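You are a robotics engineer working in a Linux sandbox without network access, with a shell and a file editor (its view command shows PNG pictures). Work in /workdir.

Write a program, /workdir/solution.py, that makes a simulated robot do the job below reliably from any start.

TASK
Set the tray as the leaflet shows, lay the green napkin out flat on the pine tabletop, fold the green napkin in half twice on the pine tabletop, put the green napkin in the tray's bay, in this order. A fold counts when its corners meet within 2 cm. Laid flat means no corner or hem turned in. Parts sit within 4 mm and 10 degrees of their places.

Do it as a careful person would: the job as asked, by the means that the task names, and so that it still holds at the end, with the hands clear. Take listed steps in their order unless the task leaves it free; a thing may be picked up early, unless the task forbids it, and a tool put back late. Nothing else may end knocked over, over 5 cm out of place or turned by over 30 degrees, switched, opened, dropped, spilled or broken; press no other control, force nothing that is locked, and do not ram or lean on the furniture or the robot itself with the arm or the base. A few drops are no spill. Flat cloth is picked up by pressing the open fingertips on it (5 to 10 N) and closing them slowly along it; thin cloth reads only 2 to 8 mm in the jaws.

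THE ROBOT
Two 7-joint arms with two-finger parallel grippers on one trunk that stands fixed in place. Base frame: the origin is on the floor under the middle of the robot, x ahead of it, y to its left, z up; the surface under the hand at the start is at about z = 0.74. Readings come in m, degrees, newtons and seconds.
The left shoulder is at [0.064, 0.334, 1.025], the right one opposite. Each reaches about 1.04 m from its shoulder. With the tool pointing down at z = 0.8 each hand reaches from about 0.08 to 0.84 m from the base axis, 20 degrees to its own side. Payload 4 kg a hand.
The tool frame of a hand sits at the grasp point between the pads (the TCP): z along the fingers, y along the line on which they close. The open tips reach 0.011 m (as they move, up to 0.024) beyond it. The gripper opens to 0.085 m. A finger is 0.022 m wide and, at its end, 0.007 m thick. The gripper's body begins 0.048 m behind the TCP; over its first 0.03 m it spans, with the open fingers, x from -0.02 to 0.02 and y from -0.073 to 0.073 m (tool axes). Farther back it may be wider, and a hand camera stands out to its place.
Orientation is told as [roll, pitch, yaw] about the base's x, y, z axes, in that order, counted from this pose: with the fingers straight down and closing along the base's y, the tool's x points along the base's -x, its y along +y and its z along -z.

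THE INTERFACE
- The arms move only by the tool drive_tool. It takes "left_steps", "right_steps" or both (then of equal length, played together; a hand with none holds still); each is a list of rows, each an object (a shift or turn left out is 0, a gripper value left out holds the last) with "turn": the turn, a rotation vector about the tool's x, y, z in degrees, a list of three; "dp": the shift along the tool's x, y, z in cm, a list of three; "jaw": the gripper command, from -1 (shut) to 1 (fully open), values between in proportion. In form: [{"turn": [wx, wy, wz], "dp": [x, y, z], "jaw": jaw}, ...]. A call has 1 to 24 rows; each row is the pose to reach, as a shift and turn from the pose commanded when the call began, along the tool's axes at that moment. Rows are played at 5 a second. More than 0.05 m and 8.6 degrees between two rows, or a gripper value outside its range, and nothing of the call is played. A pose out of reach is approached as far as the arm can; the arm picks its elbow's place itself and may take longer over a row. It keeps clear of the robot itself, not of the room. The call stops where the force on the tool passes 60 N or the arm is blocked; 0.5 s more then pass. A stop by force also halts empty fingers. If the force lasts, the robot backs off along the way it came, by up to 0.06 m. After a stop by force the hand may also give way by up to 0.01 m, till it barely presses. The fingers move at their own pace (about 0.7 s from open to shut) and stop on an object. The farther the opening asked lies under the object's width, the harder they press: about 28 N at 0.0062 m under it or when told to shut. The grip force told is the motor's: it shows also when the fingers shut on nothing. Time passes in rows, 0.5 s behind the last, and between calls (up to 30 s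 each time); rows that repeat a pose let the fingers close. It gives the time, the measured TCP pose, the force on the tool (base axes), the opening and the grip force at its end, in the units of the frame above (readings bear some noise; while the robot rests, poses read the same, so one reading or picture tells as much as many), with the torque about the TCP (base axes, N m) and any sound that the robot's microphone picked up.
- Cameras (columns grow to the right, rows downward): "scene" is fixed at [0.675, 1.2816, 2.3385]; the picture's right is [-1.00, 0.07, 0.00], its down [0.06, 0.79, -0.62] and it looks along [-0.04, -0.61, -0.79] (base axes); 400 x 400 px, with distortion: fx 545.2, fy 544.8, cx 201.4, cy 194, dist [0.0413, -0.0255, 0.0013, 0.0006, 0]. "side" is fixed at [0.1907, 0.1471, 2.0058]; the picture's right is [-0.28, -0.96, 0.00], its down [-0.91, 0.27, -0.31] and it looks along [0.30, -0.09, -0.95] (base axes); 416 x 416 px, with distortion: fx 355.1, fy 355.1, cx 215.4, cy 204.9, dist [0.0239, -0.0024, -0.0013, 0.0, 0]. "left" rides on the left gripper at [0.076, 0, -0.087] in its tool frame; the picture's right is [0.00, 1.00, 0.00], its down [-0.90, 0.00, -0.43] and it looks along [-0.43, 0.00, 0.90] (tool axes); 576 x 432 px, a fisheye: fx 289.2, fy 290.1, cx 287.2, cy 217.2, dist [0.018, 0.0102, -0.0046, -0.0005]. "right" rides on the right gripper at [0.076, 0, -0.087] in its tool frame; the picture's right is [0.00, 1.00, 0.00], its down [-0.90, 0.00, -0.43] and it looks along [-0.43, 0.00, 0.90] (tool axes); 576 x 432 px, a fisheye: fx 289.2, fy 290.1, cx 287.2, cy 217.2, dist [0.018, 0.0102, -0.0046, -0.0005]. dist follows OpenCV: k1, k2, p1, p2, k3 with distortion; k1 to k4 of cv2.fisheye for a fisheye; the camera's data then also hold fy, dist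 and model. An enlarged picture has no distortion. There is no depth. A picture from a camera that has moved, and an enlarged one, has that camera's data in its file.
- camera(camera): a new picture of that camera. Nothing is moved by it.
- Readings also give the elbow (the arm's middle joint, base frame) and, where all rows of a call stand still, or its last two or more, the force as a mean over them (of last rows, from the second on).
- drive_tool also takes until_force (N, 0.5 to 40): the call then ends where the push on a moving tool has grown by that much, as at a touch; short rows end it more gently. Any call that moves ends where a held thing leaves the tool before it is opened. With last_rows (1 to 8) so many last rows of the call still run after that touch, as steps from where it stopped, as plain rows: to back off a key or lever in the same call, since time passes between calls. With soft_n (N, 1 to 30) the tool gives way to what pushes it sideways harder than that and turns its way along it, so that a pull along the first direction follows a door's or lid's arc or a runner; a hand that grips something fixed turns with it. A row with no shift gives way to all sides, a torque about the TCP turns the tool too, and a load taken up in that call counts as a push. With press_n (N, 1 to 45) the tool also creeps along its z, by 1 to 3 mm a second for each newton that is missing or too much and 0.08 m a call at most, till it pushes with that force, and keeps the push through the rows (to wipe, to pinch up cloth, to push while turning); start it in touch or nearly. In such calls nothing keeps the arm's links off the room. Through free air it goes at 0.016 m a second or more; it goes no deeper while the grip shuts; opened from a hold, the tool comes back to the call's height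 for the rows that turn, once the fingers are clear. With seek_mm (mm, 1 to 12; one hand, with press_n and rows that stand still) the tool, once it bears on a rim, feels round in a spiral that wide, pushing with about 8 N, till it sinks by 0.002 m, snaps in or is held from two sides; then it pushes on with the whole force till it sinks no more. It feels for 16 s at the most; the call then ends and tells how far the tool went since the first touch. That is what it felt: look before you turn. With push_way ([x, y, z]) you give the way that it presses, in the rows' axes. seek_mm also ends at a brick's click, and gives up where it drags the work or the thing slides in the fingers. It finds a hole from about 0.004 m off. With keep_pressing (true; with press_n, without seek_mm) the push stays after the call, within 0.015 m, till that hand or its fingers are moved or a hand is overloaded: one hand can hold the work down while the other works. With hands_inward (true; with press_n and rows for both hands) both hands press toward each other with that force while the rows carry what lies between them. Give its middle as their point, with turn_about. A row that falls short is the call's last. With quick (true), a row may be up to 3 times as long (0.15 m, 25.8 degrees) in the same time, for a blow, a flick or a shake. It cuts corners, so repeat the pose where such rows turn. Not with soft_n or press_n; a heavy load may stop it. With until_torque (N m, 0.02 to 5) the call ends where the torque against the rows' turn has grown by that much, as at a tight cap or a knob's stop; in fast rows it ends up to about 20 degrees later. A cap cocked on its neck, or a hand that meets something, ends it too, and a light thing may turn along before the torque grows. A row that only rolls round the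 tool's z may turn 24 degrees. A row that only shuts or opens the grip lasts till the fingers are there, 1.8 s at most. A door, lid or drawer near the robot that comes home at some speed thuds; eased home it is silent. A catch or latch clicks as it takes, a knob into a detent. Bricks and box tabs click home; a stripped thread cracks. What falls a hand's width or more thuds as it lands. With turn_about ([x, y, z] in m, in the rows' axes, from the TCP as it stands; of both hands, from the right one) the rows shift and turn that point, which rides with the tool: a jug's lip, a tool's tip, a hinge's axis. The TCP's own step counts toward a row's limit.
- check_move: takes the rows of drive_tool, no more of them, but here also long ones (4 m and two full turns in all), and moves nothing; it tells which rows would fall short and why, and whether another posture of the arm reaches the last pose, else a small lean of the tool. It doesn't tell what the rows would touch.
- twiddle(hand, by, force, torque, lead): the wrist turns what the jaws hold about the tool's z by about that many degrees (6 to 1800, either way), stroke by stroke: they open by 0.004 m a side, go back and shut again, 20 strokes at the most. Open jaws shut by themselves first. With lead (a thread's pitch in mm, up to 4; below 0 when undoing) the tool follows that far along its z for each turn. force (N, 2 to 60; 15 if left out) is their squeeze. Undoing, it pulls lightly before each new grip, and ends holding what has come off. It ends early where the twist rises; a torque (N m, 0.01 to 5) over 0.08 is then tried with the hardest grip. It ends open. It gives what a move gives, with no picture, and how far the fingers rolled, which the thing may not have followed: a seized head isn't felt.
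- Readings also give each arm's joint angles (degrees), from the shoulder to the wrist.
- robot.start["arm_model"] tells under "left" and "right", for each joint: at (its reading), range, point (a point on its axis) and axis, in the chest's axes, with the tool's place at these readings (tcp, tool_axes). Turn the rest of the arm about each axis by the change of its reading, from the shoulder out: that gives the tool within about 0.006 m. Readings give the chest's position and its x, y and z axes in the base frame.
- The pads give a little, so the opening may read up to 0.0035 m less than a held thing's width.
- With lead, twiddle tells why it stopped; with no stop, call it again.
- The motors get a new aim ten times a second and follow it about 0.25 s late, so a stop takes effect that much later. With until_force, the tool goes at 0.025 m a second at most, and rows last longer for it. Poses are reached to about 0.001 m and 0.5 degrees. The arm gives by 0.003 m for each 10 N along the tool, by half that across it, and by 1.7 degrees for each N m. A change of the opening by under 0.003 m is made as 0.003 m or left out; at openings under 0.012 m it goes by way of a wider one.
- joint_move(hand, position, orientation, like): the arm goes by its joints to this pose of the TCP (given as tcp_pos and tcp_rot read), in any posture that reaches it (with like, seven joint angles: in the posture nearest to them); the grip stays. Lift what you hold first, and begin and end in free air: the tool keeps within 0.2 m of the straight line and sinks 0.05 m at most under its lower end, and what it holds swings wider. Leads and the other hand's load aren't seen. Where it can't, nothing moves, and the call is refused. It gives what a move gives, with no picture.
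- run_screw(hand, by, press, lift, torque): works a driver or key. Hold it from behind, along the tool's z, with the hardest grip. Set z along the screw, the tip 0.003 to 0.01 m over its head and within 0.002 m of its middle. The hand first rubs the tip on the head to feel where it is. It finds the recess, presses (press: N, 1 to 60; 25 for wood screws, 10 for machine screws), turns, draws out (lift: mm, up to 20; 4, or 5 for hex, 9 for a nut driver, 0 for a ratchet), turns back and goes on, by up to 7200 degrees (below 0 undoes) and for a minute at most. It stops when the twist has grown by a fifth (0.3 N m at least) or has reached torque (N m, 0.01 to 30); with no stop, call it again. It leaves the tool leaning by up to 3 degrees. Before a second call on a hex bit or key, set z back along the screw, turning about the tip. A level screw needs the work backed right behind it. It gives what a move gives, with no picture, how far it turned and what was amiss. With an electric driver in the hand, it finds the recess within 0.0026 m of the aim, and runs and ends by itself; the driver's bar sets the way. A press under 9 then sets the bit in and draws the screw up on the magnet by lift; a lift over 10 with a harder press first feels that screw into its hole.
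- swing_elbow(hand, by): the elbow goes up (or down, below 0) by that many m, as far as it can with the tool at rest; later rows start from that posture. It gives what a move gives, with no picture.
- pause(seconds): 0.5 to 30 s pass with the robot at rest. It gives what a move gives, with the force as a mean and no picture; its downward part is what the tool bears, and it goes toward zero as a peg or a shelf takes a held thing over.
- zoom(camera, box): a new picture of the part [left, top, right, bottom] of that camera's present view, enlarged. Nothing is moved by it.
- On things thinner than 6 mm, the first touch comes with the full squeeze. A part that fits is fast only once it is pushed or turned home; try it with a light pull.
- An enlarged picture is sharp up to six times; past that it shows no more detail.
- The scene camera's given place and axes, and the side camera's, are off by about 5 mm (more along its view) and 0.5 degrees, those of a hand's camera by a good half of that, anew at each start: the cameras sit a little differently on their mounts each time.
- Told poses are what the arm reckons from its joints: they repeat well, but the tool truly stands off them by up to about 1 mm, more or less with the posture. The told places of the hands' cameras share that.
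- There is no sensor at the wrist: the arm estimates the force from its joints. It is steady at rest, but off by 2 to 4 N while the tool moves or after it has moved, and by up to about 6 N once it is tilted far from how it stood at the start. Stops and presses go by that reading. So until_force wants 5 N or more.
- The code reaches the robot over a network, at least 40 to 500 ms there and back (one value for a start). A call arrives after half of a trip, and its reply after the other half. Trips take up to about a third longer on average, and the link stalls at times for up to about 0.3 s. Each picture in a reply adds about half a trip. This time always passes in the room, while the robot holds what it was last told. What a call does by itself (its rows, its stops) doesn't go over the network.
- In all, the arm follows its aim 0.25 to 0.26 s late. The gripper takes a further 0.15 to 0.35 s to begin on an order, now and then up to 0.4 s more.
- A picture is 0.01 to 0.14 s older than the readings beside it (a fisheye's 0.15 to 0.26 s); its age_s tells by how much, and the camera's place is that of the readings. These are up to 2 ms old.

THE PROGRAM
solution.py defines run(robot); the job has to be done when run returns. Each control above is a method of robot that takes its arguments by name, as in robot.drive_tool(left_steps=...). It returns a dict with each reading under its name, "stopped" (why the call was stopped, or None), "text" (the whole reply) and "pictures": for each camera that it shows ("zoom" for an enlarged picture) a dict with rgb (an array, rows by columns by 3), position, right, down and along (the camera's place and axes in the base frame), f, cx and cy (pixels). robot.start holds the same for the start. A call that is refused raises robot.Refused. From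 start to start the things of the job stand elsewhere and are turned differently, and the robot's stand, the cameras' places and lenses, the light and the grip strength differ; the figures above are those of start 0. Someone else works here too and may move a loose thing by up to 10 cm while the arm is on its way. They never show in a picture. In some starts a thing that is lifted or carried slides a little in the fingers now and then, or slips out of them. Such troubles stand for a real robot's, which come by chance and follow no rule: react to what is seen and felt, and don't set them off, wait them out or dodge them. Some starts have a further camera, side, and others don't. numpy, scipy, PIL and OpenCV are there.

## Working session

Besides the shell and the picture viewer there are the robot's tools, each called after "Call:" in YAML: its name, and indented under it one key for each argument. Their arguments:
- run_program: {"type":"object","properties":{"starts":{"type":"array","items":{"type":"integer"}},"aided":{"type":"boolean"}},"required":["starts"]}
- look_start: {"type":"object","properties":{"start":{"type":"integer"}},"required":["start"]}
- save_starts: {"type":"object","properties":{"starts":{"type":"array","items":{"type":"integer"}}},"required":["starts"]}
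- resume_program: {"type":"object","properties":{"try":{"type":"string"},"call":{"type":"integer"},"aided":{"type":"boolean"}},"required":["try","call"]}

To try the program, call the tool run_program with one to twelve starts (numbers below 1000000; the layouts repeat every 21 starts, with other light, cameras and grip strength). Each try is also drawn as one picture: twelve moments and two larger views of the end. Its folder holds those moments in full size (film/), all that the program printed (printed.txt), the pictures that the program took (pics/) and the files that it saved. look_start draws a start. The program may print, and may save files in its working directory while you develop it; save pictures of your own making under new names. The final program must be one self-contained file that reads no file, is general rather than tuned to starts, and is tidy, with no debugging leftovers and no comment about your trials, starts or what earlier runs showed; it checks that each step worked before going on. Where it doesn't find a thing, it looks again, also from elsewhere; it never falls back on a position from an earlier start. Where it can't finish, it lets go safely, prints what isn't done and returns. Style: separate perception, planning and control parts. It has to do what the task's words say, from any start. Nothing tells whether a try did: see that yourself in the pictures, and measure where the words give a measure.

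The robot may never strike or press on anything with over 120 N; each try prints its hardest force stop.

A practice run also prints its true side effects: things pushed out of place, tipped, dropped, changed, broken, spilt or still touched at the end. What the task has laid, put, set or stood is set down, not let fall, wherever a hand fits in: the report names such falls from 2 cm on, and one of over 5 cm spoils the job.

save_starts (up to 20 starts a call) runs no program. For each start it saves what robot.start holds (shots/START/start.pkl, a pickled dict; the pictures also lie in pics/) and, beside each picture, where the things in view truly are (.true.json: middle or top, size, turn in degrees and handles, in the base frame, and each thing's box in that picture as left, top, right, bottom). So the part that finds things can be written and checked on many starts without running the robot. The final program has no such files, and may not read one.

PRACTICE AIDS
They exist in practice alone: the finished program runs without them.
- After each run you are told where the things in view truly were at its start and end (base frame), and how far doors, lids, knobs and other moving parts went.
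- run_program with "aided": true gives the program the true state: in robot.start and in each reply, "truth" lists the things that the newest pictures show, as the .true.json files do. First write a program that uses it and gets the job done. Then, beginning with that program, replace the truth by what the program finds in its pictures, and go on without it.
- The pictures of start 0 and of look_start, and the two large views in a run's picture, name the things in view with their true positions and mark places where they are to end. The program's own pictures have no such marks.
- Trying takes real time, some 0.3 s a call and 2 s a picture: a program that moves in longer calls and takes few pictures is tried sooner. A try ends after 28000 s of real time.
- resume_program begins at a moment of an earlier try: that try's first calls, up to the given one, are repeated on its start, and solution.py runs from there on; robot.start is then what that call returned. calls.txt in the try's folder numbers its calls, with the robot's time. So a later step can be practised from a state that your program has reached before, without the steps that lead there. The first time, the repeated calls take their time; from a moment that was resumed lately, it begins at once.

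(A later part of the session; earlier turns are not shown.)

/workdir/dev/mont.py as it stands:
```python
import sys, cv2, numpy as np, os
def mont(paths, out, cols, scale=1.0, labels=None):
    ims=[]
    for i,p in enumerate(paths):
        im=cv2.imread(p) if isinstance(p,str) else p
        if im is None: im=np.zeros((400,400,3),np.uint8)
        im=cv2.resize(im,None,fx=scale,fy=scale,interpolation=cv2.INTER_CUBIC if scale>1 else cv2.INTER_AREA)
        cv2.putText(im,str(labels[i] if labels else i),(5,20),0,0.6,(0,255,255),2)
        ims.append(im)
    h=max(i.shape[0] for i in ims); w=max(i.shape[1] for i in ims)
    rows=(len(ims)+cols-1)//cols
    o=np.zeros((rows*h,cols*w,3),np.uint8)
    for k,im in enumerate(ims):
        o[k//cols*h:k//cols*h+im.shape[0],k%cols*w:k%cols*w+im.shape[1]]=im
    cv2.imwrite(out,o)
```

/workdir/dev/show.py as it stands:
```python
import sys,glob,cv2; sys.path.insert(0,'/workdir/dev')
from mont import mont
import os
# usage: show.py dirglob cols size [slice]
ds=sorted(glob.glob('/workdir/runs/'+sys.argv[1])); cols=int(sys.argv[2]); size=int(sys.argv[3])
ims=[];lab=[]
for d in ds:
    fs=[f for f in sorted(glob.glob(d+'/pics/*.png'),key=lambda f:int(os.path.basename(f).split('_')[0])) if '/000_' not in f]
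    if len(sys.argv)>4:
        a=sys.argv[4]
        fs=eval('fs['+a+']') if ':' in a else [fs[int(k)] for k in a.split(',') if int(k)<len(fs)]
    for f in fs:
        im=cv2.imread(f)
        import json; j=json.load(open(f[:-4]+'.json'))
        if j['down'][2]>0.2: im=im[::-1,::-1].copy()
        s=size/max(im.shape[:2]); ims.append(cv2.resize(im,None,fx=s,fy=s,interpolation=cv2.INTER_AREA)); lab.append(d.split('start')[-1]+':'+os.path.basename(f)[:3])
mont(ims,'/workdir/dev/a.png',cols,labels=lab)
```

Call:
run_program:
  starts: [6,19,29,34]
  aided: true

```text
start 6: the program ran to its end; ended at 76 s after 28 calls; force stops 0; side effects: none; picture: runs/011_start6/film.png
truly, at the start (base frame, m): copper cup middle [0.66, -0.411, 0.76], turned -131.0 degrees; copper cup middle [0.553, -0.497, 0.76], turned 47.0 degrees; salt shaker middle [0.793, -0.544, 0.769], turned 108.0 degrees; pepper shaker middle [0.464, -0.417, 0.769], turned -148.0 degrees; mini white pumpkin middle [0.59, -0.368, 0.76], turned -173.0 degrees; mini orange pumpkin middle [0.424, -0.343, 0.761], turned -82.0 degrees; thanks card middle [0.772, -0.424, 0.776], turned -93.0 degrees; votive candle middle [0.665, -0.321, 0.774], turned 179.0 degrees; votive candle middle [0.652, -0.487, 0.774], turned 19.0 degrees; green napkin middle [0.556, 0.203, 0.74], its own corners [[0.462, 0.442, 0.741], [0.347, 0.117, 0.703], [0.645, -0.026, 0.741], [0.782, 0.299, 0.741]], 100% lying open; pine tabletop top [0.69, 0.0, 0.74], turned -90.0 degrees; tray's bay top [0.534, -0.17, 0.748], turned -90.0 degrees; guest tray middle [0.595, -0.17, 0.753], turned -90.0 degrees; card block middle [0.772, -0.424, 0.748], turned -93.0 degrees
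truly, at the end (base frame, m): copper cup middle [0.66, -0.411, 0.76], turned -131.0 degrees; copper cup middle [0.553, -0.497, 0.76], turned 47.0 degrees; salt shaker middle [0.793, -0.544, 0.769], turned 108.0 degrees; pepper shaker middle [0.464, -0.417, 0.769], turned -148.0 degrees; mini white pumpkin middle [0.59, -0.368, 0.76], turned -173.0 degrees; mini orange pumpkin middle [0.424, -0.343, 0.761], turned -82.0 degrees; thanks card middle [0.772, -0.424, 0.776], turned -93.0 degrees; votive candle middle [0.665, -0.321, 0.774], turned 179.0 degrees; votive candle middle [0.652, -0.487, 0.774], turned 19.0 degrees; green napkin middle [0.495, 0.114, 0.75], its own corners [[0.473, 0.278, 0.741], [0.512, 0.057, 0.741], [0.597, 0.165, 0.756], [0.565, 0.163, 0.773]], 32% lying open; pine tabletop top [0.69, 0.0, 0.74], turned -90.0 degrees; tray's bay top [0.534, -0.17, 0.748], turned -90.0 degrees; guest tray middle [0.595, -0.17, 0.753], turned -90.0 degrees; tray leaflet middle [0.899, -0.05, 0.873], turned -90.0 degrees; card block middle [0.772, -0.424, 0.748], turned -93.0 degrees

start 19: the program ran to its end; ended at 79 s after 28 calls; force stops 0; side effects: none; picture: runs/011_start19/film.png
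truly, at the start (base frame, m): copper cup middle [0.791, -0.226, 0.76], turned 154.0 degrees; copper cup middle [0.557, -0.357, 0.76], turned -96.0 degrees; salt shaker middle [0.382, -0.438, 0.769], turned -52.0 degrees; pepper shaker middle [0.405, -0.257, 0.769], turned 165.0 degrees; mini white pumpkin middle [0.456, -0.379, 0.76], turned -69.0 degrees; mini orange pumpkin middle [0.474, -0.301, 0.761], turned -79.0 degrees; thanks card middle [0.688, -0.255, 0.776], turned -51.0 degrees; votive candle middle [0.389, -0.314, 0.774], turned -90.0 degrees; votive candle middle [0.75, -0.395, 0.774], turned -143.0 degrees; green napkin middle [0.547, 0.24, 0.741], its own corners [[0.432, 0.469, 0.741], [0.324, 0.133, 0.741], [0.654, 0.045, 0.777], [0.764, 0.355, 0.741]], 100% lying open; pine tabletop top [0.64, 0.1, 0.74], turned -90.0 degrees; tray's bay top [0.484, -0.07, 0.748], turned -90.0 degrees; card block middle [0.688, -0.255, 0.748], turned -51.0 degrees; guest tray middle [0.545, -0.07, 0.753], turned -90.0 degrees; tray leaflet middle [0.842, 0.037, 0.873], turned -91.0 degrees
truly, at the end (base frame, m): copper cup middle [0.791, -0.226, 0.76], turned 154.0 degrees; copper cup middle [0.557, -0.357, 0.76], turned -96.0 degrees; salt shaker middle [0.382, -0.438, 0.769], turned -52.0 degrees; pepper shaker middle [0.405, -0.257, 0.769], turned 165.0 degrees; mini white pumpkin middle [0.456, -0.379, 0.76], turned -69.0 degrees; mini orange pumpkin middle [0.474, -0.301, 0.761], turned -79.0 degrees; thanks card middle [0.688, -0.255, 0.776], turned -51.0 degrees; votive candle middle [0.389, -0.314, 0.774], turned -90.0 degrees; votive candle middle [0.75, -0.395, 0.774], turned -143.0 degrees; green napkin middle [0.44, 0.208, 0.753], its own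 corners [[0.421, 0.374, 0.741], [0.487, 0.139, 0.741], [0.516, 0.255, 0.741], [0.498, 0.268, 0.762]], 29% lying open; pine tabletop top [0.64, 0.1, 0.74], turned -90.0 degrees; tray's bay top [0.484, -0.07, 0.748], turned -90.0 degrees; guest tray middle [0.545, -0.07, 0.753], turned -90.0 degrees; card block middle [0.688, -0.255, 0.748], turned -51.0 degrees; tray leaflet middle [0.842, 0.037, 0.873], turned -91.0 degrees

start 29: the program ran to its end; ended at 67 s after 28 calls; force stops 0; side effects: none; picture: runs/011_start29/film.png
truly, at the start (base frame, m): copper cup middle [0.455, -0.464, 0.76], turned 3.0 degrees; copper cup middle [0.443, -0.585, 0.76], turned 118.0 degrees; salt shaker middle [0.392, -0.513, 0.769], turned -170.0 degrees; pepper shaker middle [0.395, -0.379, 0.769], turned 76.0 degrees; mini white pumpkin middle [0.674, -0.585, 0.76], turned -112.0 degrees; mini orange pumpkin middle [0.477, -0.396, 0.761], turned -92.0 degrees; thanks card middle [0.758, -0.47, 0.776], turned -112.0 degrees; votive candle middle [0.84, -0.533, 0.774], turned 131.0 degrees; votive candle middle [0.58, -0.418, 0.774], turned -136.0 degrees; green napkin middle [0.551, 0.112, 0.74], its own corners [[0.465, 0.354, 0.741], [0.347, 0.034, 0.695], [0.631, -0.105, 0.763], [0.778, 0.198, 0.741]], 100% lying open; pine tabletop top [0.69, -0.05, 0.74], turned -90.0 degrees; tray's bay top [0.534, -0.22, 0.748], turned -90.0 degrees; card block middle [0.758, -0.47, 0.748], turned -112.0 degrees; guest tray middle [0.595, -0.22, 0.753], turned -90.0 degrees
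truly, at the end (base frame, m): copper cup middle [0.455, -0.464, 0.76], turned 3.0 degrees; copper cup middle [0.443, -0.585, 0.76], turned 118.0 degrees; salt shaker middle [0.392, -0.513, 0.769], turned -170.0 degrees; pepper shaker middle [0.395, -0.379, 0.769], turned 76.0 degrees; mini white pumpkin middle [0.674, -0.585, 0.76], turned -112.0 degrees; mini orange pumpkin middle [0.477, -0.396, 0.761], turned -92.0 degrees; thanks card middle [0.758, -0.47, 0.776], turned -112.0 degrees; votive candle middle [0.84, -0.533, 0.774], turned 131.0 degrees; votive candle middle [0.58, -0.418, 0.774], turned -136.0 degrees; green napkin middle [0.495, 0.103, 0.742], its own corners [[0.572, 0.285, 0.741], [0.559, -0.069, 0.741], [0.581, -0.07, 0.742], [0.573, 0.28, 0.742]], 51% lying open; pine tabletop top [0.69, -0.05, 0.74], turned -90.0 degrees; tray's bay top [0.534, -0.22, 0.748], turned -90.0 degrees; guest tray middle [0.595, -0.22, 0.753], turned -90.0 degrees; tray leaflet middle [0.893, -0.151, 0.873], turned -90.0 degrees

start 34: the program ran to its end; ended at 69 s after 28 calls; force stops 0; side effects: none; picture: runs/011_start34/film.png
truly, at the start (base frame, m): copper cup middle [0.784, -0.32, 0.76], turned -102.0 degrees; copper cup middle [0.622, -0.323, 0.76], turned -176.0 degrees; salt shaker middle [0.567, -0.222, 0.769], turned -25.0 degrees; pepper shaker middle [0.4, -0.275, 0.769], turned -156.0 degrees; mini white pumpkin middle [0.394, -0.371, 0.76], turned 73.0 degrees; mini orange pumpkin middle [0.468, -0.265, 0.761], turned -83.0 degrees; thanks card middle [0.784, -0.198, 0.776], turned -126.0 degrees; votive candle middle [0.537, -0.283, 0.774], turned -179.0 degrees; votive candle middle [0.698, -0.378, 0.774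], turned -86.0 degrees; green napkin middle [0.503, 0.275, 0.74], its own corners [[0.378, 0.499, 0.741], [0.296, 0.158, 0.717], [0.621, 0.059, 0.741], [0.715, 0.4, 0.741]], 100% lying open; pine tabletop top [0.64, 0.1, 0.74], turned -90.0 degrees; tray's bay top [0.484, -0.07, 0.748], turned -90.0 degrees; guest tray middle [0.545, -0.07, 0.753], turned -90.0 degrees; tray leaflet middle [0.844, 0.126, 0.873], turned -91.0 degrees; card block middle [0.784, -0.198, 0.748], turned -126.0 degrees
truly, at the end (base frame, m): copper cup middle [0.784, -0.32, 0.76], turned -102.0 degrees; copper cup middle [0.622, -0.323, 0.76], turned -176.0 degrees; salt shaker middle [0.567, -0.222, 0.769], turned -25.0 degrees; pepper shaker middle [0.4, -0.275, 0.769], turned -156.0 degrees; mini white pumpkin middle [0.394, -0.371, 0.76], turned 73.0 degrees; mini orange pumpkin middle [0.468, -0.265, 0.761], turned -83.0 degrees; thanks card middle [0.784, -0.198, 0.776], turned -126.0 degrees; votive candle middle [0.537, -0.283, 0.774], turned -179.0 degrees; votive candle middle [0.698, -0.378, 0.774], turned -86.0 degrees; green napkin middle [0.444, 0.259, 0.741], its own corners [[0.524, 0.443, 0.741], [0.523, 0.089, 0.741], [0.528, 0.083, 0.742], [0.527, 0.436, 0.742]], 52% lying open; pine tabletop top [0.64, 0.1, 0.74], turned -90.0 degrees; tray's bay top [0.484, -0.07, 0.748], turned -90.0 degrees; guest tray middle [0.545, -0.07, 0.753], turned -90.0 degrees; tray leaflet middle [0.844, 0.126, 0.873], turned -91.0 degrees
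```

```bash
cd /workdir; d=$(ls runs | tail -1 | cut -c1-3); cat runs/${d}_*/log.txt | cut -c1-180; python3 dev/show.py "${d}_*" 4 340 1:
```

```text
start 19
pinched t 40.9 l:[0.5467, 0.4114, 0.7652] Fz 7.9 gap 0.0024 r:[0.5431, 0.1045, 0.7665] Fz 8.5 gap 0.0041 
fold1 ([[0.526, 0.44, 0.741], [0.524, 0.087, 0.741], [0.529, 0.081, 0.742], [0.528, 0.433, 0.742]], 0.755, 0.52)
ERR1 [2, -7, 1] [5, -6, 1] hem-spine [142, 0, 742]
pinched t 66.4 l:[0.4424, 0.2604, 0.7653] Fz 9.5 gap 0.0105 r:[0.4499, -0.2507, 0.9989] Fz 0.8 gap 0.0305 
lifted t 68.9 l:[0.439, 0.2607, 0.9262] Fz -1.5 gap 0.0105 r:[0.45, -0.2507, 0.9989] Fz 0.8 gap 0.0305 
lifted ([[0.491, 0.37, 0.741], [0.505, 0.153, 0.742], [0.514, 0.244, 0.741], [0.484, 0.276, 0.742]], 0.916, 0.21)
fold2 ([[0.421, 0.374, 0.741], [0.487, 0.139, 0.741], [0.516, 0.255, 0.741], [0.498, 0.268, 0.762]], 0.787, 0.29)
ERR2 [[-60, 115, -5], [7, -120, -5], [36, -4, -5], [18, 9, 16]]
start 29
pinched t 37.8 l:[0.5994, 0.2594, 0.766] Fz 7.3 gap 0.0027 r:[0.5987, -0.0448, 0.7668] Fz 9.4 gap 0.0024 
fold1 ([[0.572, 0.285, 0.741], [0.559, -0.069, 0.741], [0.581, -0.07, 0.742], [0.573, 0.28, 0.742]], 0.759, 0.51)
ERR1 [1, -5, 1] [22, -1, 1] hem-spine [136, -4, 742]
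short left [  0.5691   0.1065   0.8598 179.5931  12.       0.    ] [  0.5762   0.1438   0.8659 195.7     12.1      0.4   ] None 
short right [ 0.3984  0.1077  0.8604 -0.4069 22.      0.    ] [ 0.3913  0.0631  0.867  18.5    21.9     0.2   ] None 
short left [  0.5541   0.1066   0.7638 179.5931  12.       0.    ] [  0.5722   0.1382   0.8584 193.4     12.      -0.2   ] None 
short right [ 0.4134  0.1076  0.7644 -0.4069 22.      0.    ] [ 0.3915  0.0632  0.8672 18.6    21.9     0.1   ] None 
pinched t 61.1 l:[0.56, 0.1357, 0.7998] Fz 0.5 gap 0.0 r:[0.4097, 0.0686, 0.8189] Fz 0.1 gap 0.0 
short left [  0.5563   0.1071   0.9318 180.      12.       0.    ] [  0.5589   0.1285   0.8281 190.7     11.9      0.3   ] None 
short right [ 0.4101  0.1071  0.9321  0.     22.      0.    ] [ 0.4088  0.0756  0.8404 15.5    21.7     0.2   ] None 
lifted t 62.2 l:[0.5589, 0.1285, 0.8281] Fz -1.7 gap 0.0 r:[0.4088, 0.0756, 0.8404] Fz -0.4 gap 0.0 
lifted ([[0.572, 0.285, 0.741], [0.559, -0.069, 0.741], [0.581, -0.07, 0.742], [0.573, 0.28, 0.742]], 0.759, 0.51)
short left [  0.5563   0.1671   0.9318 180.      12.       0.    ] [  0.5595   0.1313   0.8345 190.2     11.9      0.2   ] None 
short right [ 0.4101  0.1671  0.9321  0.     22.      0.    ] [ 0.4091  0.0756  0.8406 15.5    21.7     0.2   ] None 
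short left [  0.5563  -0.0329   0.7768 180.      12.       0.    ] [  0.559    0.1339   0.8411 189.4     12.       0.3   ] None 
short right [ 0.4101 -0.0329  0.7771  0.     22.      0.    ] [ 0.4091  0.0756  0.8406 15.5    21.7     0.2   ] None 
short left [  0.559    0.1138   0.961  189.35    12.       0.3   ] [  0.5596   0.1185   0.8673 189.4     11.9      0.3   ] None 
short right [ 0.4091  0.0556  0.9606 15.25   21.7     0.2   ] [ 0.4088  0.0706  0.8494 15.     21.7     0.2   ] None 
fold2 ([[0.572, 0.285, 0.741], [0.559, -0.069, 0.741], [0.581, -0.07, 0.742], [0.573, 0.28, 0.742]], 0.759, 0.51)
ERR2 [[1, 178, -1], [-12, -176, -1], [10, -176, 0], [2, 174, 0]]
start 34
pinched t 40.6 l:[0.5454, 0.4119, 0.7661] Fz 7.3 gap 0.0023 r:[0.5421, 0.1045, 0.7667] Fz 8.0 gap 0.0023 
fold1 ([[0.524, 0.443, 0.741], [0.523, 0.089, 0.741], [0.528, 0.083, 0.742], [0.527, 0.436, 0.742]], 0.755, 0.52)
ERR1 [3, -7, 1] [5, -6, 1] hem-spine [140, 3, 742]
short left [  0.5233   0.2627   0.8598 180.      12.       0.    ] [  0.5375   0.3427   0.8747 215.3     12.2     -0.    ] None 
short right [ 0.3526  0.2627  0.8604  0.     22.      0.    ] [ 0.3392  0.1756  0.8773 38.1    21.9     0.1   ] None 
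short left [  0.5083   0.2627   0.7638 180.      12.       0.    ] [  0.5351   0.3353   0.8692 212.3     12.2     -0.    ] None 
short right [ 0.3676  0.2627  0.7644  0.     22.      0.    ] [ 0.3382  0.1757  0.8773 38.     21.9     0.1   ] None 
pinched t 62.4 l:[0.5251, 0.33, 0.815] Fz -0.3 gap 0.0 r:[0.3532, 0.1871, 0.8312] Fz 0.2 gap 0.0 
short left [  0.5106   0.2627   0.9318 180.      12.       0.    ] [  0.5219   0.3153   0.8411 205.1     11.9      0.2   ] None 
short right [ 0.3643  0.2627  0.9321  0.     22.      0.    ] [ 0.3543  0.1918  0.8374 35.7    21.9     0.2   ] None 
lifted t 63.5 l:[0.5219, 0.3153, 0.8411] Fz 0.2 gap 0.0 r:[0.3543, 0.1918, 0.8374] Fz -1.3 gap 0.0 
lifted ([[0.524, 0.443, 0.741], [0.523, 0.089, 0.741], [0.528, 0.083, 0.742], [0.527, 0.436, 0.742]], 0.755, 0.52)
short left [  0.5106   0.3227   0.9318 180.      12.       0.    ] [  0.5216   0.3155   0.8448 204.2     12.       0.2   ] None 
short right [ 0.3643  0.3227  0.9321  0.     22.      0.    ] [ 0.3542  0.1925  0.8376 35.7    21.9     0.2   ] None 
short left [  0.5106   0.129    0.7826 180.      12.       0.    ] [  0.521    0.3155   0.8494 202.9     12.1      0.3   ] None 
short right [ 0.3643  0.129   0.7829  0.     22.      0.    ] [ 0.3542  0.1925  0.8377 35.7    21.9     0.2   ] None 
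short left [  0.521    0.2955   0.9694 202.9     12.1      0.3   ] [  0.5203   0.2998   0.8968 202.9     12.       0.3   ] None 
short right [ 0.3542  0.1725  0.9577 35.45   21.9     0.2   ] [ 0.3538  0.1769  0.8641 35.2    22.     -0.    ] None 
fold2 ([[0.524, 0.443, 0.741], [0.523, 0.089, 0.741], [0.528, 0.083, 0.742], [0.527, 0.436, 0.742]], 0.755, 0.52)
ERR2 [[-2, 180, -1], [-3, -174, -1], [2, -180, 0], [1, 173, 0]]
start 6
pinched t 39.7 l:[0.5974, 0.3138, 0.7659] Fz 8.9 gap 0.0024 r:[0.5961, 0.0077, 0.7681] Fz 8.1 gap 0.0076 
fold1 ([[0.576, 0.343, 0.741], [0.577, -0.011, 0.741], [0.579, -0.017, 0.742], [0.578, 0.336, 0.742]], 0.755, 0.51)
ERR1 [2, -7, 1] [2, -6, 1] hem-spine [143, 3, 742]
pinched t 64.2 l:[0.4928, 0.1617, 0.7656] Fz 8.8 gap 0.0104 r:[0.4499, -0.2495, 0.9997] Fz 0.3 gap 0.0304 
lifted t 66.6 l:[0.4911, 0.1638, 0.9266] Fz -1.0 gap 0.01 r:[0.45, -0.2494, 0.9997] Fz 0.2 gap 0.0304 
lifted ([[0.513, 0.301, 0.741], [0.55, 0.03, 0.742], [0.582, 0.182, 0.747], [0.552, 0.187, 0.743]], 0.92, 0.25)
fold2 ([[0.473, 0.278, 0.741], [0.512, 0.057, 0.741], [0.597, 0.165, 0.756], [0.565, 0.163, 0.773]], 0.78, 0.32)
ERR2 [[-64, 112, -12], [-25, -109, -12], [60, -1, 3], [28, -3, 20]]
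```

View /workdir/dev/a.png

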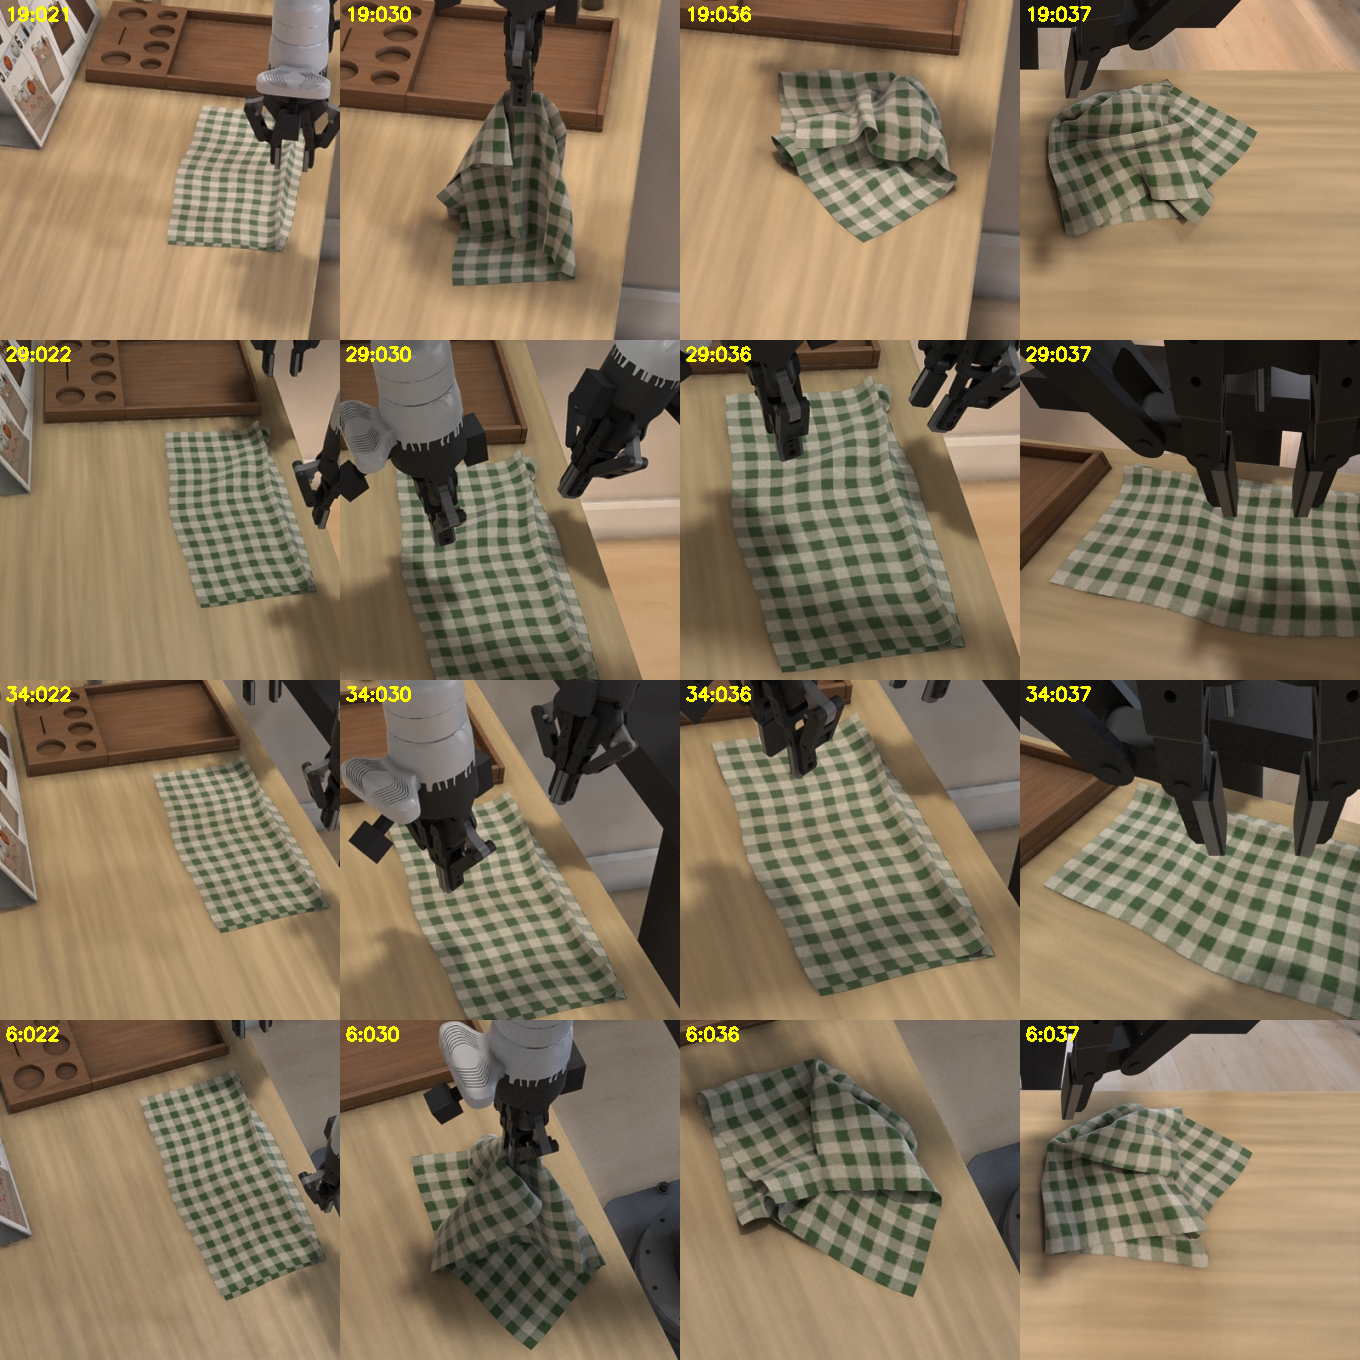

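```bash
cd /workdir; ls; ls dev runs | head -80
```

```text
dev
pics
runs
shots
solution.py
start0
dev:
a.png
b.png
base.py
cloth.py
mont.py
show.py
truth.py

runs:
003_start0
004_start0
004_start1
004_start1051
004_start2
004_start29
004_start3
004_start4
004_start5
004_start500012
004_start6
004_start7
004_start77777
005_start0
006_start0
007_start117
007_start12
007_start33
007_start54
007_start75
007_start96
008_start0
008_start105
008_start21
008_start42
008_start63
008_start84
009_start19
009_start29
009_start34
009_start6
010_start19
011_start19
011_start29
011_start34
011_start6
```

```bash
cd /workdir; cat dev/base.py; echo ------; cat dev/cloth.py; echo ------; tail -70 solution.py
```

```text
import numpy as np, cv2, pickle, os
from scipy.spatial.transform import Rotation as Rot
np.set_printoptions(precision=4, suppress=True, linewidth=200, legacy='1.25')
R0 = np.diag([-1., 1., -1.])
CAM = np.array([0.076, 0, -0.087])
SH = {'left': np.array([0.064, 0.334, 1.025]), 'right': np.array([0.064, -0.334, 1.025])}
LOG = open('log.txt', 'a')
def log(*a): print(*a, file=LOG, flush=True)
def rpy(r): return Rot.from_euler('xyz', r, degrees=True).as_matrix() @ R0
def ori(a):
    return Rot.from_euler('ZYX', [a[0], -a[1], -a[2]], degrees=True).as_matrix() @ R0
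def unori(R, near):
    y, t, r = Rot.from_matrix(R @ R0).as_euler('ZYX', degrees=True)
    return np.array([near+(y-near+180) % 360-180, -t, -r])
def P(p, yaw=180, tilt=0, roll=0): return np.r_[p, yaw, tilt, roll].astype(float)
def tipz(gap): return np.interp(gap, [0, 0.02, 0.035, 0.05, 0.07, 0.085], [0.0245, 0.024, 0.0228, 0.0207, 0.016, 0.011])
def tip(p, yaw, tilt=0, roll=0, gap=0):
    """pose with the lowest point of the tips at p"""
    q = P(p, yaw, tilt, roll); q[:3] -= ori(q[3:])[:, 2]*tipz(gap); q[2] += 0.009*abs(np.sin(np.radians(tilt))); return q
def jawof(gap): return float(np.clip(gap/0.085*2-1, -1, 1))
class Ctl:
    def __init__(s, robot):
        s.r = robot; s.last = robot.start; s.q = {h: P([0, 0, 0]) for h in SH}
        s.sync('left'); s.sync('right')
    def meas(s, h): return np.r_[s.last[h+'_tcp_pos'], unori(rpy(s.last[h+'_tcp_rot']), s.q[h][3])]
    def sync(s, h): s.q[h] = s.meas(h)
    def home(s):
        for h, y in (('left', 0.3), ('right', -0.3)):
            s.last = s.r.joint_move(hand=h, position=[0.47, y, 1.03], orientation=[0, 0, 180], like=[0, 20, 0, 85, 0, 75, 0])
            s.q[h][3] = 180; s.sync(h)
    def play(s, paths, jaws=None, **kw):
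        n = len(next(iter(paths.values()))); s.ok = True
        for a in range(0, n, 24):
            args = {}
            for h, path in paths.items():
                rows = []; R = ori(s.q[h][3:])
                for k, q in enumerate(path[a:a+24]):
                    row = dict(dp=list(100*R.T@(q[:3]-s.q[h][:3])), turn=list(Rot.from_matrix(R.T@ori(q[3:])).as_rotvec(degrees=True)))
                    if jaws is not None: row['jaw'] = jawof(jaws if np.isscalar(jaws) else jaws[a+k])
                    rows.append(row)
                args[h+'_steps'] = rows
            s.last = s.r.drive_tool(**args, **kw)
            for h, path in paths.items():
                s.q[h] = path[a:a+24][-1].copy(); m = s.meas(h); bad = np.linalg.norm((m-s.q[h])[:3]) > 0.010
                if s.last['stopped'] or kw.get('press_n') or bad:
                    if not kw: log('short', h, s.q[h], m, s.last['stopped'], s.last['text'][:150] if not s.last['text'].startswith('time') else ''); s.ok = False
                    s.sync(h)
                elif a+24 >= n: s.q[h] += 0.5*(m-s.q[h])
            if s.last['stopped'] or not s.ok: break
        return s.last
    def path(s, goals, step=0.04, hold=1):
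        ways = {h: np.array([s.q[h]]+(list(g) if np.ndim(g) == 2 else [g])) for h, g in goals.items()}
        cost = np.max([np.maximum(np.linalg.norm(np.diff(w[:, :3], axis=0), axis=1)/step, np.linalg.norm(np.diff(w[:, 3:], axis=0), axis=1)/8) for w in ways.values()], axis=0)+1e-6
        S = np.r_[0, np.cumsum(cost)]; n = int(np.ceil(S[-1]))
        v = np.minimum(1, np.minimum(np.arange(1, n+3), np.arange(n+2, 0, -1))/2) if n > 2 else np.ones(n)
        t = np.r_[np.cumsum(v)/v.sum()*S[-1], [S[-1]]*hold]
        return {h: np.array([np.interp(t, S, w[:, i]) for i in range(6)]).T for h, w in ways.items()}
    def moves(s, goals, gap=None, step=0.04, hold=0, **kw): return s.play(s.path(goals, step, hold), gap, **kw)
    def move(s, h, q, **kw): return s.moves({h: q}, **kw)
    def up(s, hands, dz, **kw): return s.moves({h: s.q[h]+[0, 0, dz, 0, 0, 0] for h in hands}, **kw)
    def state(s, tag=''):
        r = s.last
        log(tag, 't', r['time'], *[f"{h[0]}:{r[h+'_tcp_pos']} Fz {r[h+'_force'][2]} gap {r[h+'_finger_gap']}" for h in SH], (r['stopped'] or '')[:50])
    def zoom(s, cam, Pt, half_m):
        if cam in SH:
            R = rpy(s.last[cam+'_tcp_rot']); pos = np.array(s.last[cam+'_tcp_pos']) + R@CAM
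            ax = R @ np.array([[0, 1, 0], [-0.9026, 0, -0.4304], [-0.4304, 0, 0.9026]]).T
        else:
            pic = s.r.start['pictures'][cam] if cam in s.r.start.get('pictures', {}) else None
            if pic is None: s.pic0 = pic = getattr(s, 'pic0', None) or s.r.camera(camera=cam)['pictures'][cam]
            pos = pic['position']; ax = np.c_[pic['right'], pic['down'], pic['along']]
        x, y, z = (np.array(Pt)-pos) @ ax; d = np.linalg.norm([x, y, z])
        if cam in SH:
            k = 289*np.arctan2(np.hypot(x, y), z)/np.hypot(x, y); u, v, f, W, H = 287+k*x, 217+k*y, 289, 576, 432
        else: f = pic['f']; u, v = pic['cx']+f*x/z, pic['cy']+f*y/z; H, W = pic['rgb'].shape[:2]
        hw = min(f*half_m/d, H/2); u = np.clip(u, hw, W-hw); v = np.clip(v, hw, H-hw)
        return s.r.zoom(camera=cam, box=[u-hw, v-hw, u+hw, v+hw])
def thing(r, name):
    for o in r.get('truth', []):
        if o['name'] == name: return o
def startno():
    import re
    m = re.search(r'start(\d+)', os.getcwd()); return int(m.group(1)) if m else -1
def shot(c, Pt, half, tag, cam='scene'):
    n = thing(c.zoom(cam, Pt, half), 'green napkin'); log(tag, n and (n['own_corners'], n['top_z'], n['lies_open']))
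    return n and np.array(n['own_corners'])
def unit(a): return np.array([np.cos(np.radians(a)), np.sin(np.radians(a)), 0])
def run(robot):
    import traceback
    try: main(robot)
    except Exception: log(traceback.format_exc()[-500:])
------
def pair(mid, a, half, z, tilts, gap=0, roll=0):
    """two hands on a line through mid; a = direction (deg) from right hand to left hand; cameras outward; tilt>0 leans wrists outward"""
    m = np.r_[mid[:2], z]
    return {'left': tip(m+unit(a)*half, a+180, tilts[0], roll, gap), 'right': tip(m-unit(a)*half, a, tilts[1], -roll, gap)}
def touch(c, G, gap, press=8):
    c.moves({h: [q+[0, 0, 0.05, 0, 0, 0], q+[0, 0, 0.002, 0, 0, 0]] for h, q in G.items()}, gap=gap)
def pinch(c, G, gap, press=8, n=10):
    touch(c, G, gap)
    js = [gap]*4+list(np.linspace(gap, 0, n))+[0]*3
    c.play({h: [c.q[h]]*len(js) for h in G}, js, press_n=press); c.state('pinched')
    if c.last['stopped']:
        js = list(np.linspace(max(c.last[h+'_finger_gap'] for h in G), 0, n))+[0]*3
        c.play({h: [c.q[h]]*len(js) for h in G}, js, press_n=press); c.state('pinched')
def laypath(f, start, u, H, S, zend=0.748):
    s = np.linspace(0, 1, 9)
    W = [f(start+u*S*k, zend+(0.741+H-zend)*(1-k**1.25)) for k in s]
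    return {h: [w[h] for w in W] for h in W[0]}
def frame(C):
    good = [i for i in range(4) if abs(C[i][2]-0.741) < 0.004]
    M = np.array([[-1, 1], [-1, -1], [1, -1], [1, 1]])*0.176
    a = (M[good, 0]+1j*M[good, 1]); b = C[good, 0]+1j*C[good, 1]
    r = np.vdot(a-a.mean(), b-b.mean()); r /= abs(r); m = b.mean()-r*a.mean()
    return np.array([m.real, m.imag, 0.741]), np.degrees(np.angle(r))+90
def mm(a): return np.round(np.array(a)*1000).astype(int).tolist()
def release(c, G, u, gap=0.03):
    c.moves({h: c.q[h] for h in G}, gap=gap); c.moves({h: [c.q[h]+np.r_[u*0.015+[0, 0, 0.02], 0, 0, 0], c.q[h]+np.r_[u*0.02+[0, 0, 0.12], 0, 0, 0]] for h in G}, step=0.03)
------
    except Exception: log(traceback.format_exc()[-500:])
def pair(mid, a, half, z, tilts, gap=0, roll=0):
    """two hands on a line through mid; a = direction (deg) from right hand to left hand; cameras outward; tilt>0 leans wrists outward"""
    m = np.r_[mid[:2], z]
    return {'left': tip(m+unit(a)*half, a+180, tilts[0], roll, gap), 'right': tip(m-unit(a)*half, a, tilts[1], -roll, gap)}
def touch(c, G, gap, press=8):
    c.moves({h: [q+[0, 0, 0.05, 0, 0, 0], q+[0, 0, 0.002, 0, 0, 0]] for h, q in G.items()}, gap=gap)
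def pinch(c, G, gap, press=8, n=10):
    touch(c, G, gap)
    js = [gap]*4+list(np.linspace(gap, 0, n))+[0]*3
    c.play({h: [c.q[h]]*len(js) for h in G}, js, press_n=press); c.state('pinched')
    if c.last['stopped']:
        js = list(np.linspace(max(c.last[h+'_finger_gap'] for h in G), 0, n))+[0]*3
        c.play({h: [c.q[h]]*len(js) for h in G}, js, press_n=press); c.state('pinched')
def laypath(f, start, u, H, S, zend=0.748):
    s = np.linspace(0, 1, 9)
    W = [f(start+u*S*k, zend+(0.741+H-zend)*(1-k**1.25)) for k in s]
    return {h: [w[h] for w in W] for h in W[0]}
def frame(C):
    good = [i for i in range(4) if abs(C[i][2]-0.741) < 0.004]
    M = np.array([[-1, 1], [-1, -1], [1, -1], [1, 1]])*0.176
    a = (M[good, 0]+1j*M[good, 1]); b = C[good, 0]+1j*C[good, 1]
    r = np.vdot(a-a.mean(), b-b.mean()); r /= abs(r); m = b.mean()-r*a.mean()
    return np.array([m.real, m.imag, 0.741]), np.degrees(np.angle(r))+90
def mm(a): return np.round(np.array(a)*1000).astype(int).tolist()
def release(c, G, u, gap=0.03):
    c.moves({h: c.q[h] for h in G}, gap=gap); c.moves({h: [c.q[h]+np.r_[u*0.015+[0, 0, 0.02], 0, 0, 0], c.q[h]+np.r_[u*0.02+[0, 0, 0.12], 0, 0, 0]] for h in G}, step=0.03)
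def main(robot):
    c = Ctl(robot); v = startno(); log('start', v)
    C = np.array(thing(robot.start, 'green napkin')['own_corners']); t = np.array(thing(robot.start, 'guest tray')['centre'])
    c.home()
    m, a = frame(C)
    goal = np.array([t[0]+0.0, t[1]+0.33, 0.741])
    g = 0.06; tl = (3, 15)
    G = pair(m, a, 0.13, 0.741, tl, g)
    c.moves({h: q+[0, 0, 0.12, 0, 0, 0] for h, q in G.items()}, gap=g)
    touch(c, G, g)
    c.play({h: [c.q[h]]*4 for h in G}, press_n=6)
    E = pair(goal, 90, 0.13, 0.741, tl, g)
    for h in E: E[h][2] = c.q[h][2]
    c.moves(E, step=0.012, press_n=6)
    c.up(E, 0.06); C = np.array(thing(robot.camera(camera='scene'), 'green napkin')['own_corners'])
    m, a = frame(C)
    pinch(c, pair(m, a, 0.15, 0.741, tl, g), g)
    f = lambda p, z: pair(p, 90, 0.151, z, tl)
    c.moves(pair(m, a, 0.151, 0.741+0.165, tl), step=0.025)
    st = np.array([t[0]+0.04, goal[1], 0])
    c.moves(f(st, 0.741+0.165), step=0.02)
    c.moves(laypath(f, st, -unit(0), 0.16, 0.2), step=0.018)
    release(c, G, -unit(0))
    C = shot(c, goal, 0.25, 'fold1'); log('ERR1', mm(C[3]-C[0]), mm(C[2]-C[1]), 'hem-spine', mm(C.mean(0)-st+[0.2,0,0]))
    hem = C.mean(0); d = C[0]+C[3]-C[1]-C[2]; a = np.degrees(np.arctan2(d[1], d[0])); m = hem+unit(a+90)*0.086
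    if v < 21:
        c.move('right', P([0.45, -0.25, 1.0], 120))
        f = lambda p, z: {'left': tip([p[0], p[1], z], 180, 0)}
        G = {'left': tip(np.r_[m[:2], 0.742], a+90, 0, 0, g)}
        c.moves({h: q+[0, 0, 0.1, 0, 0, 0] for h, q in G.items()}, gap=g)
    else:
        tl = (12, 22)
        f = lambda p, z: pair(p, 0, 0.066, z, tl)
        G = pair(m, a-90, 0.065, 0.742, tl, g)
        c.moves(pair(m, 45, 0.14, 0.86, tl, g), gap=g); c.moves(pair(m, a-90, 0.08, 0.84, tl, g))
    pinch(c, G, g)
    c.moves(f(m, 0.741+0.165), step=0.025); c.state('lifted'); shot(c, m+[0, 0, 0.08], 0.18, 'lifted')
    st = m+[0, 0.06, 0]
    c.moves(f(st, 0.741+0.165), step=0.02)
    c.moves(laypath(f, st, -unit(90), 0.16, 0.2, 0.751), step=0.018)
    release(c, G, -unit(90))
    C = shot(c, m, 0.16, 'fold2'); log('ERR2', mm(C-C.mean(0)))
    c.zoom('left', m+[0,-0.05,0], 0.14)
```

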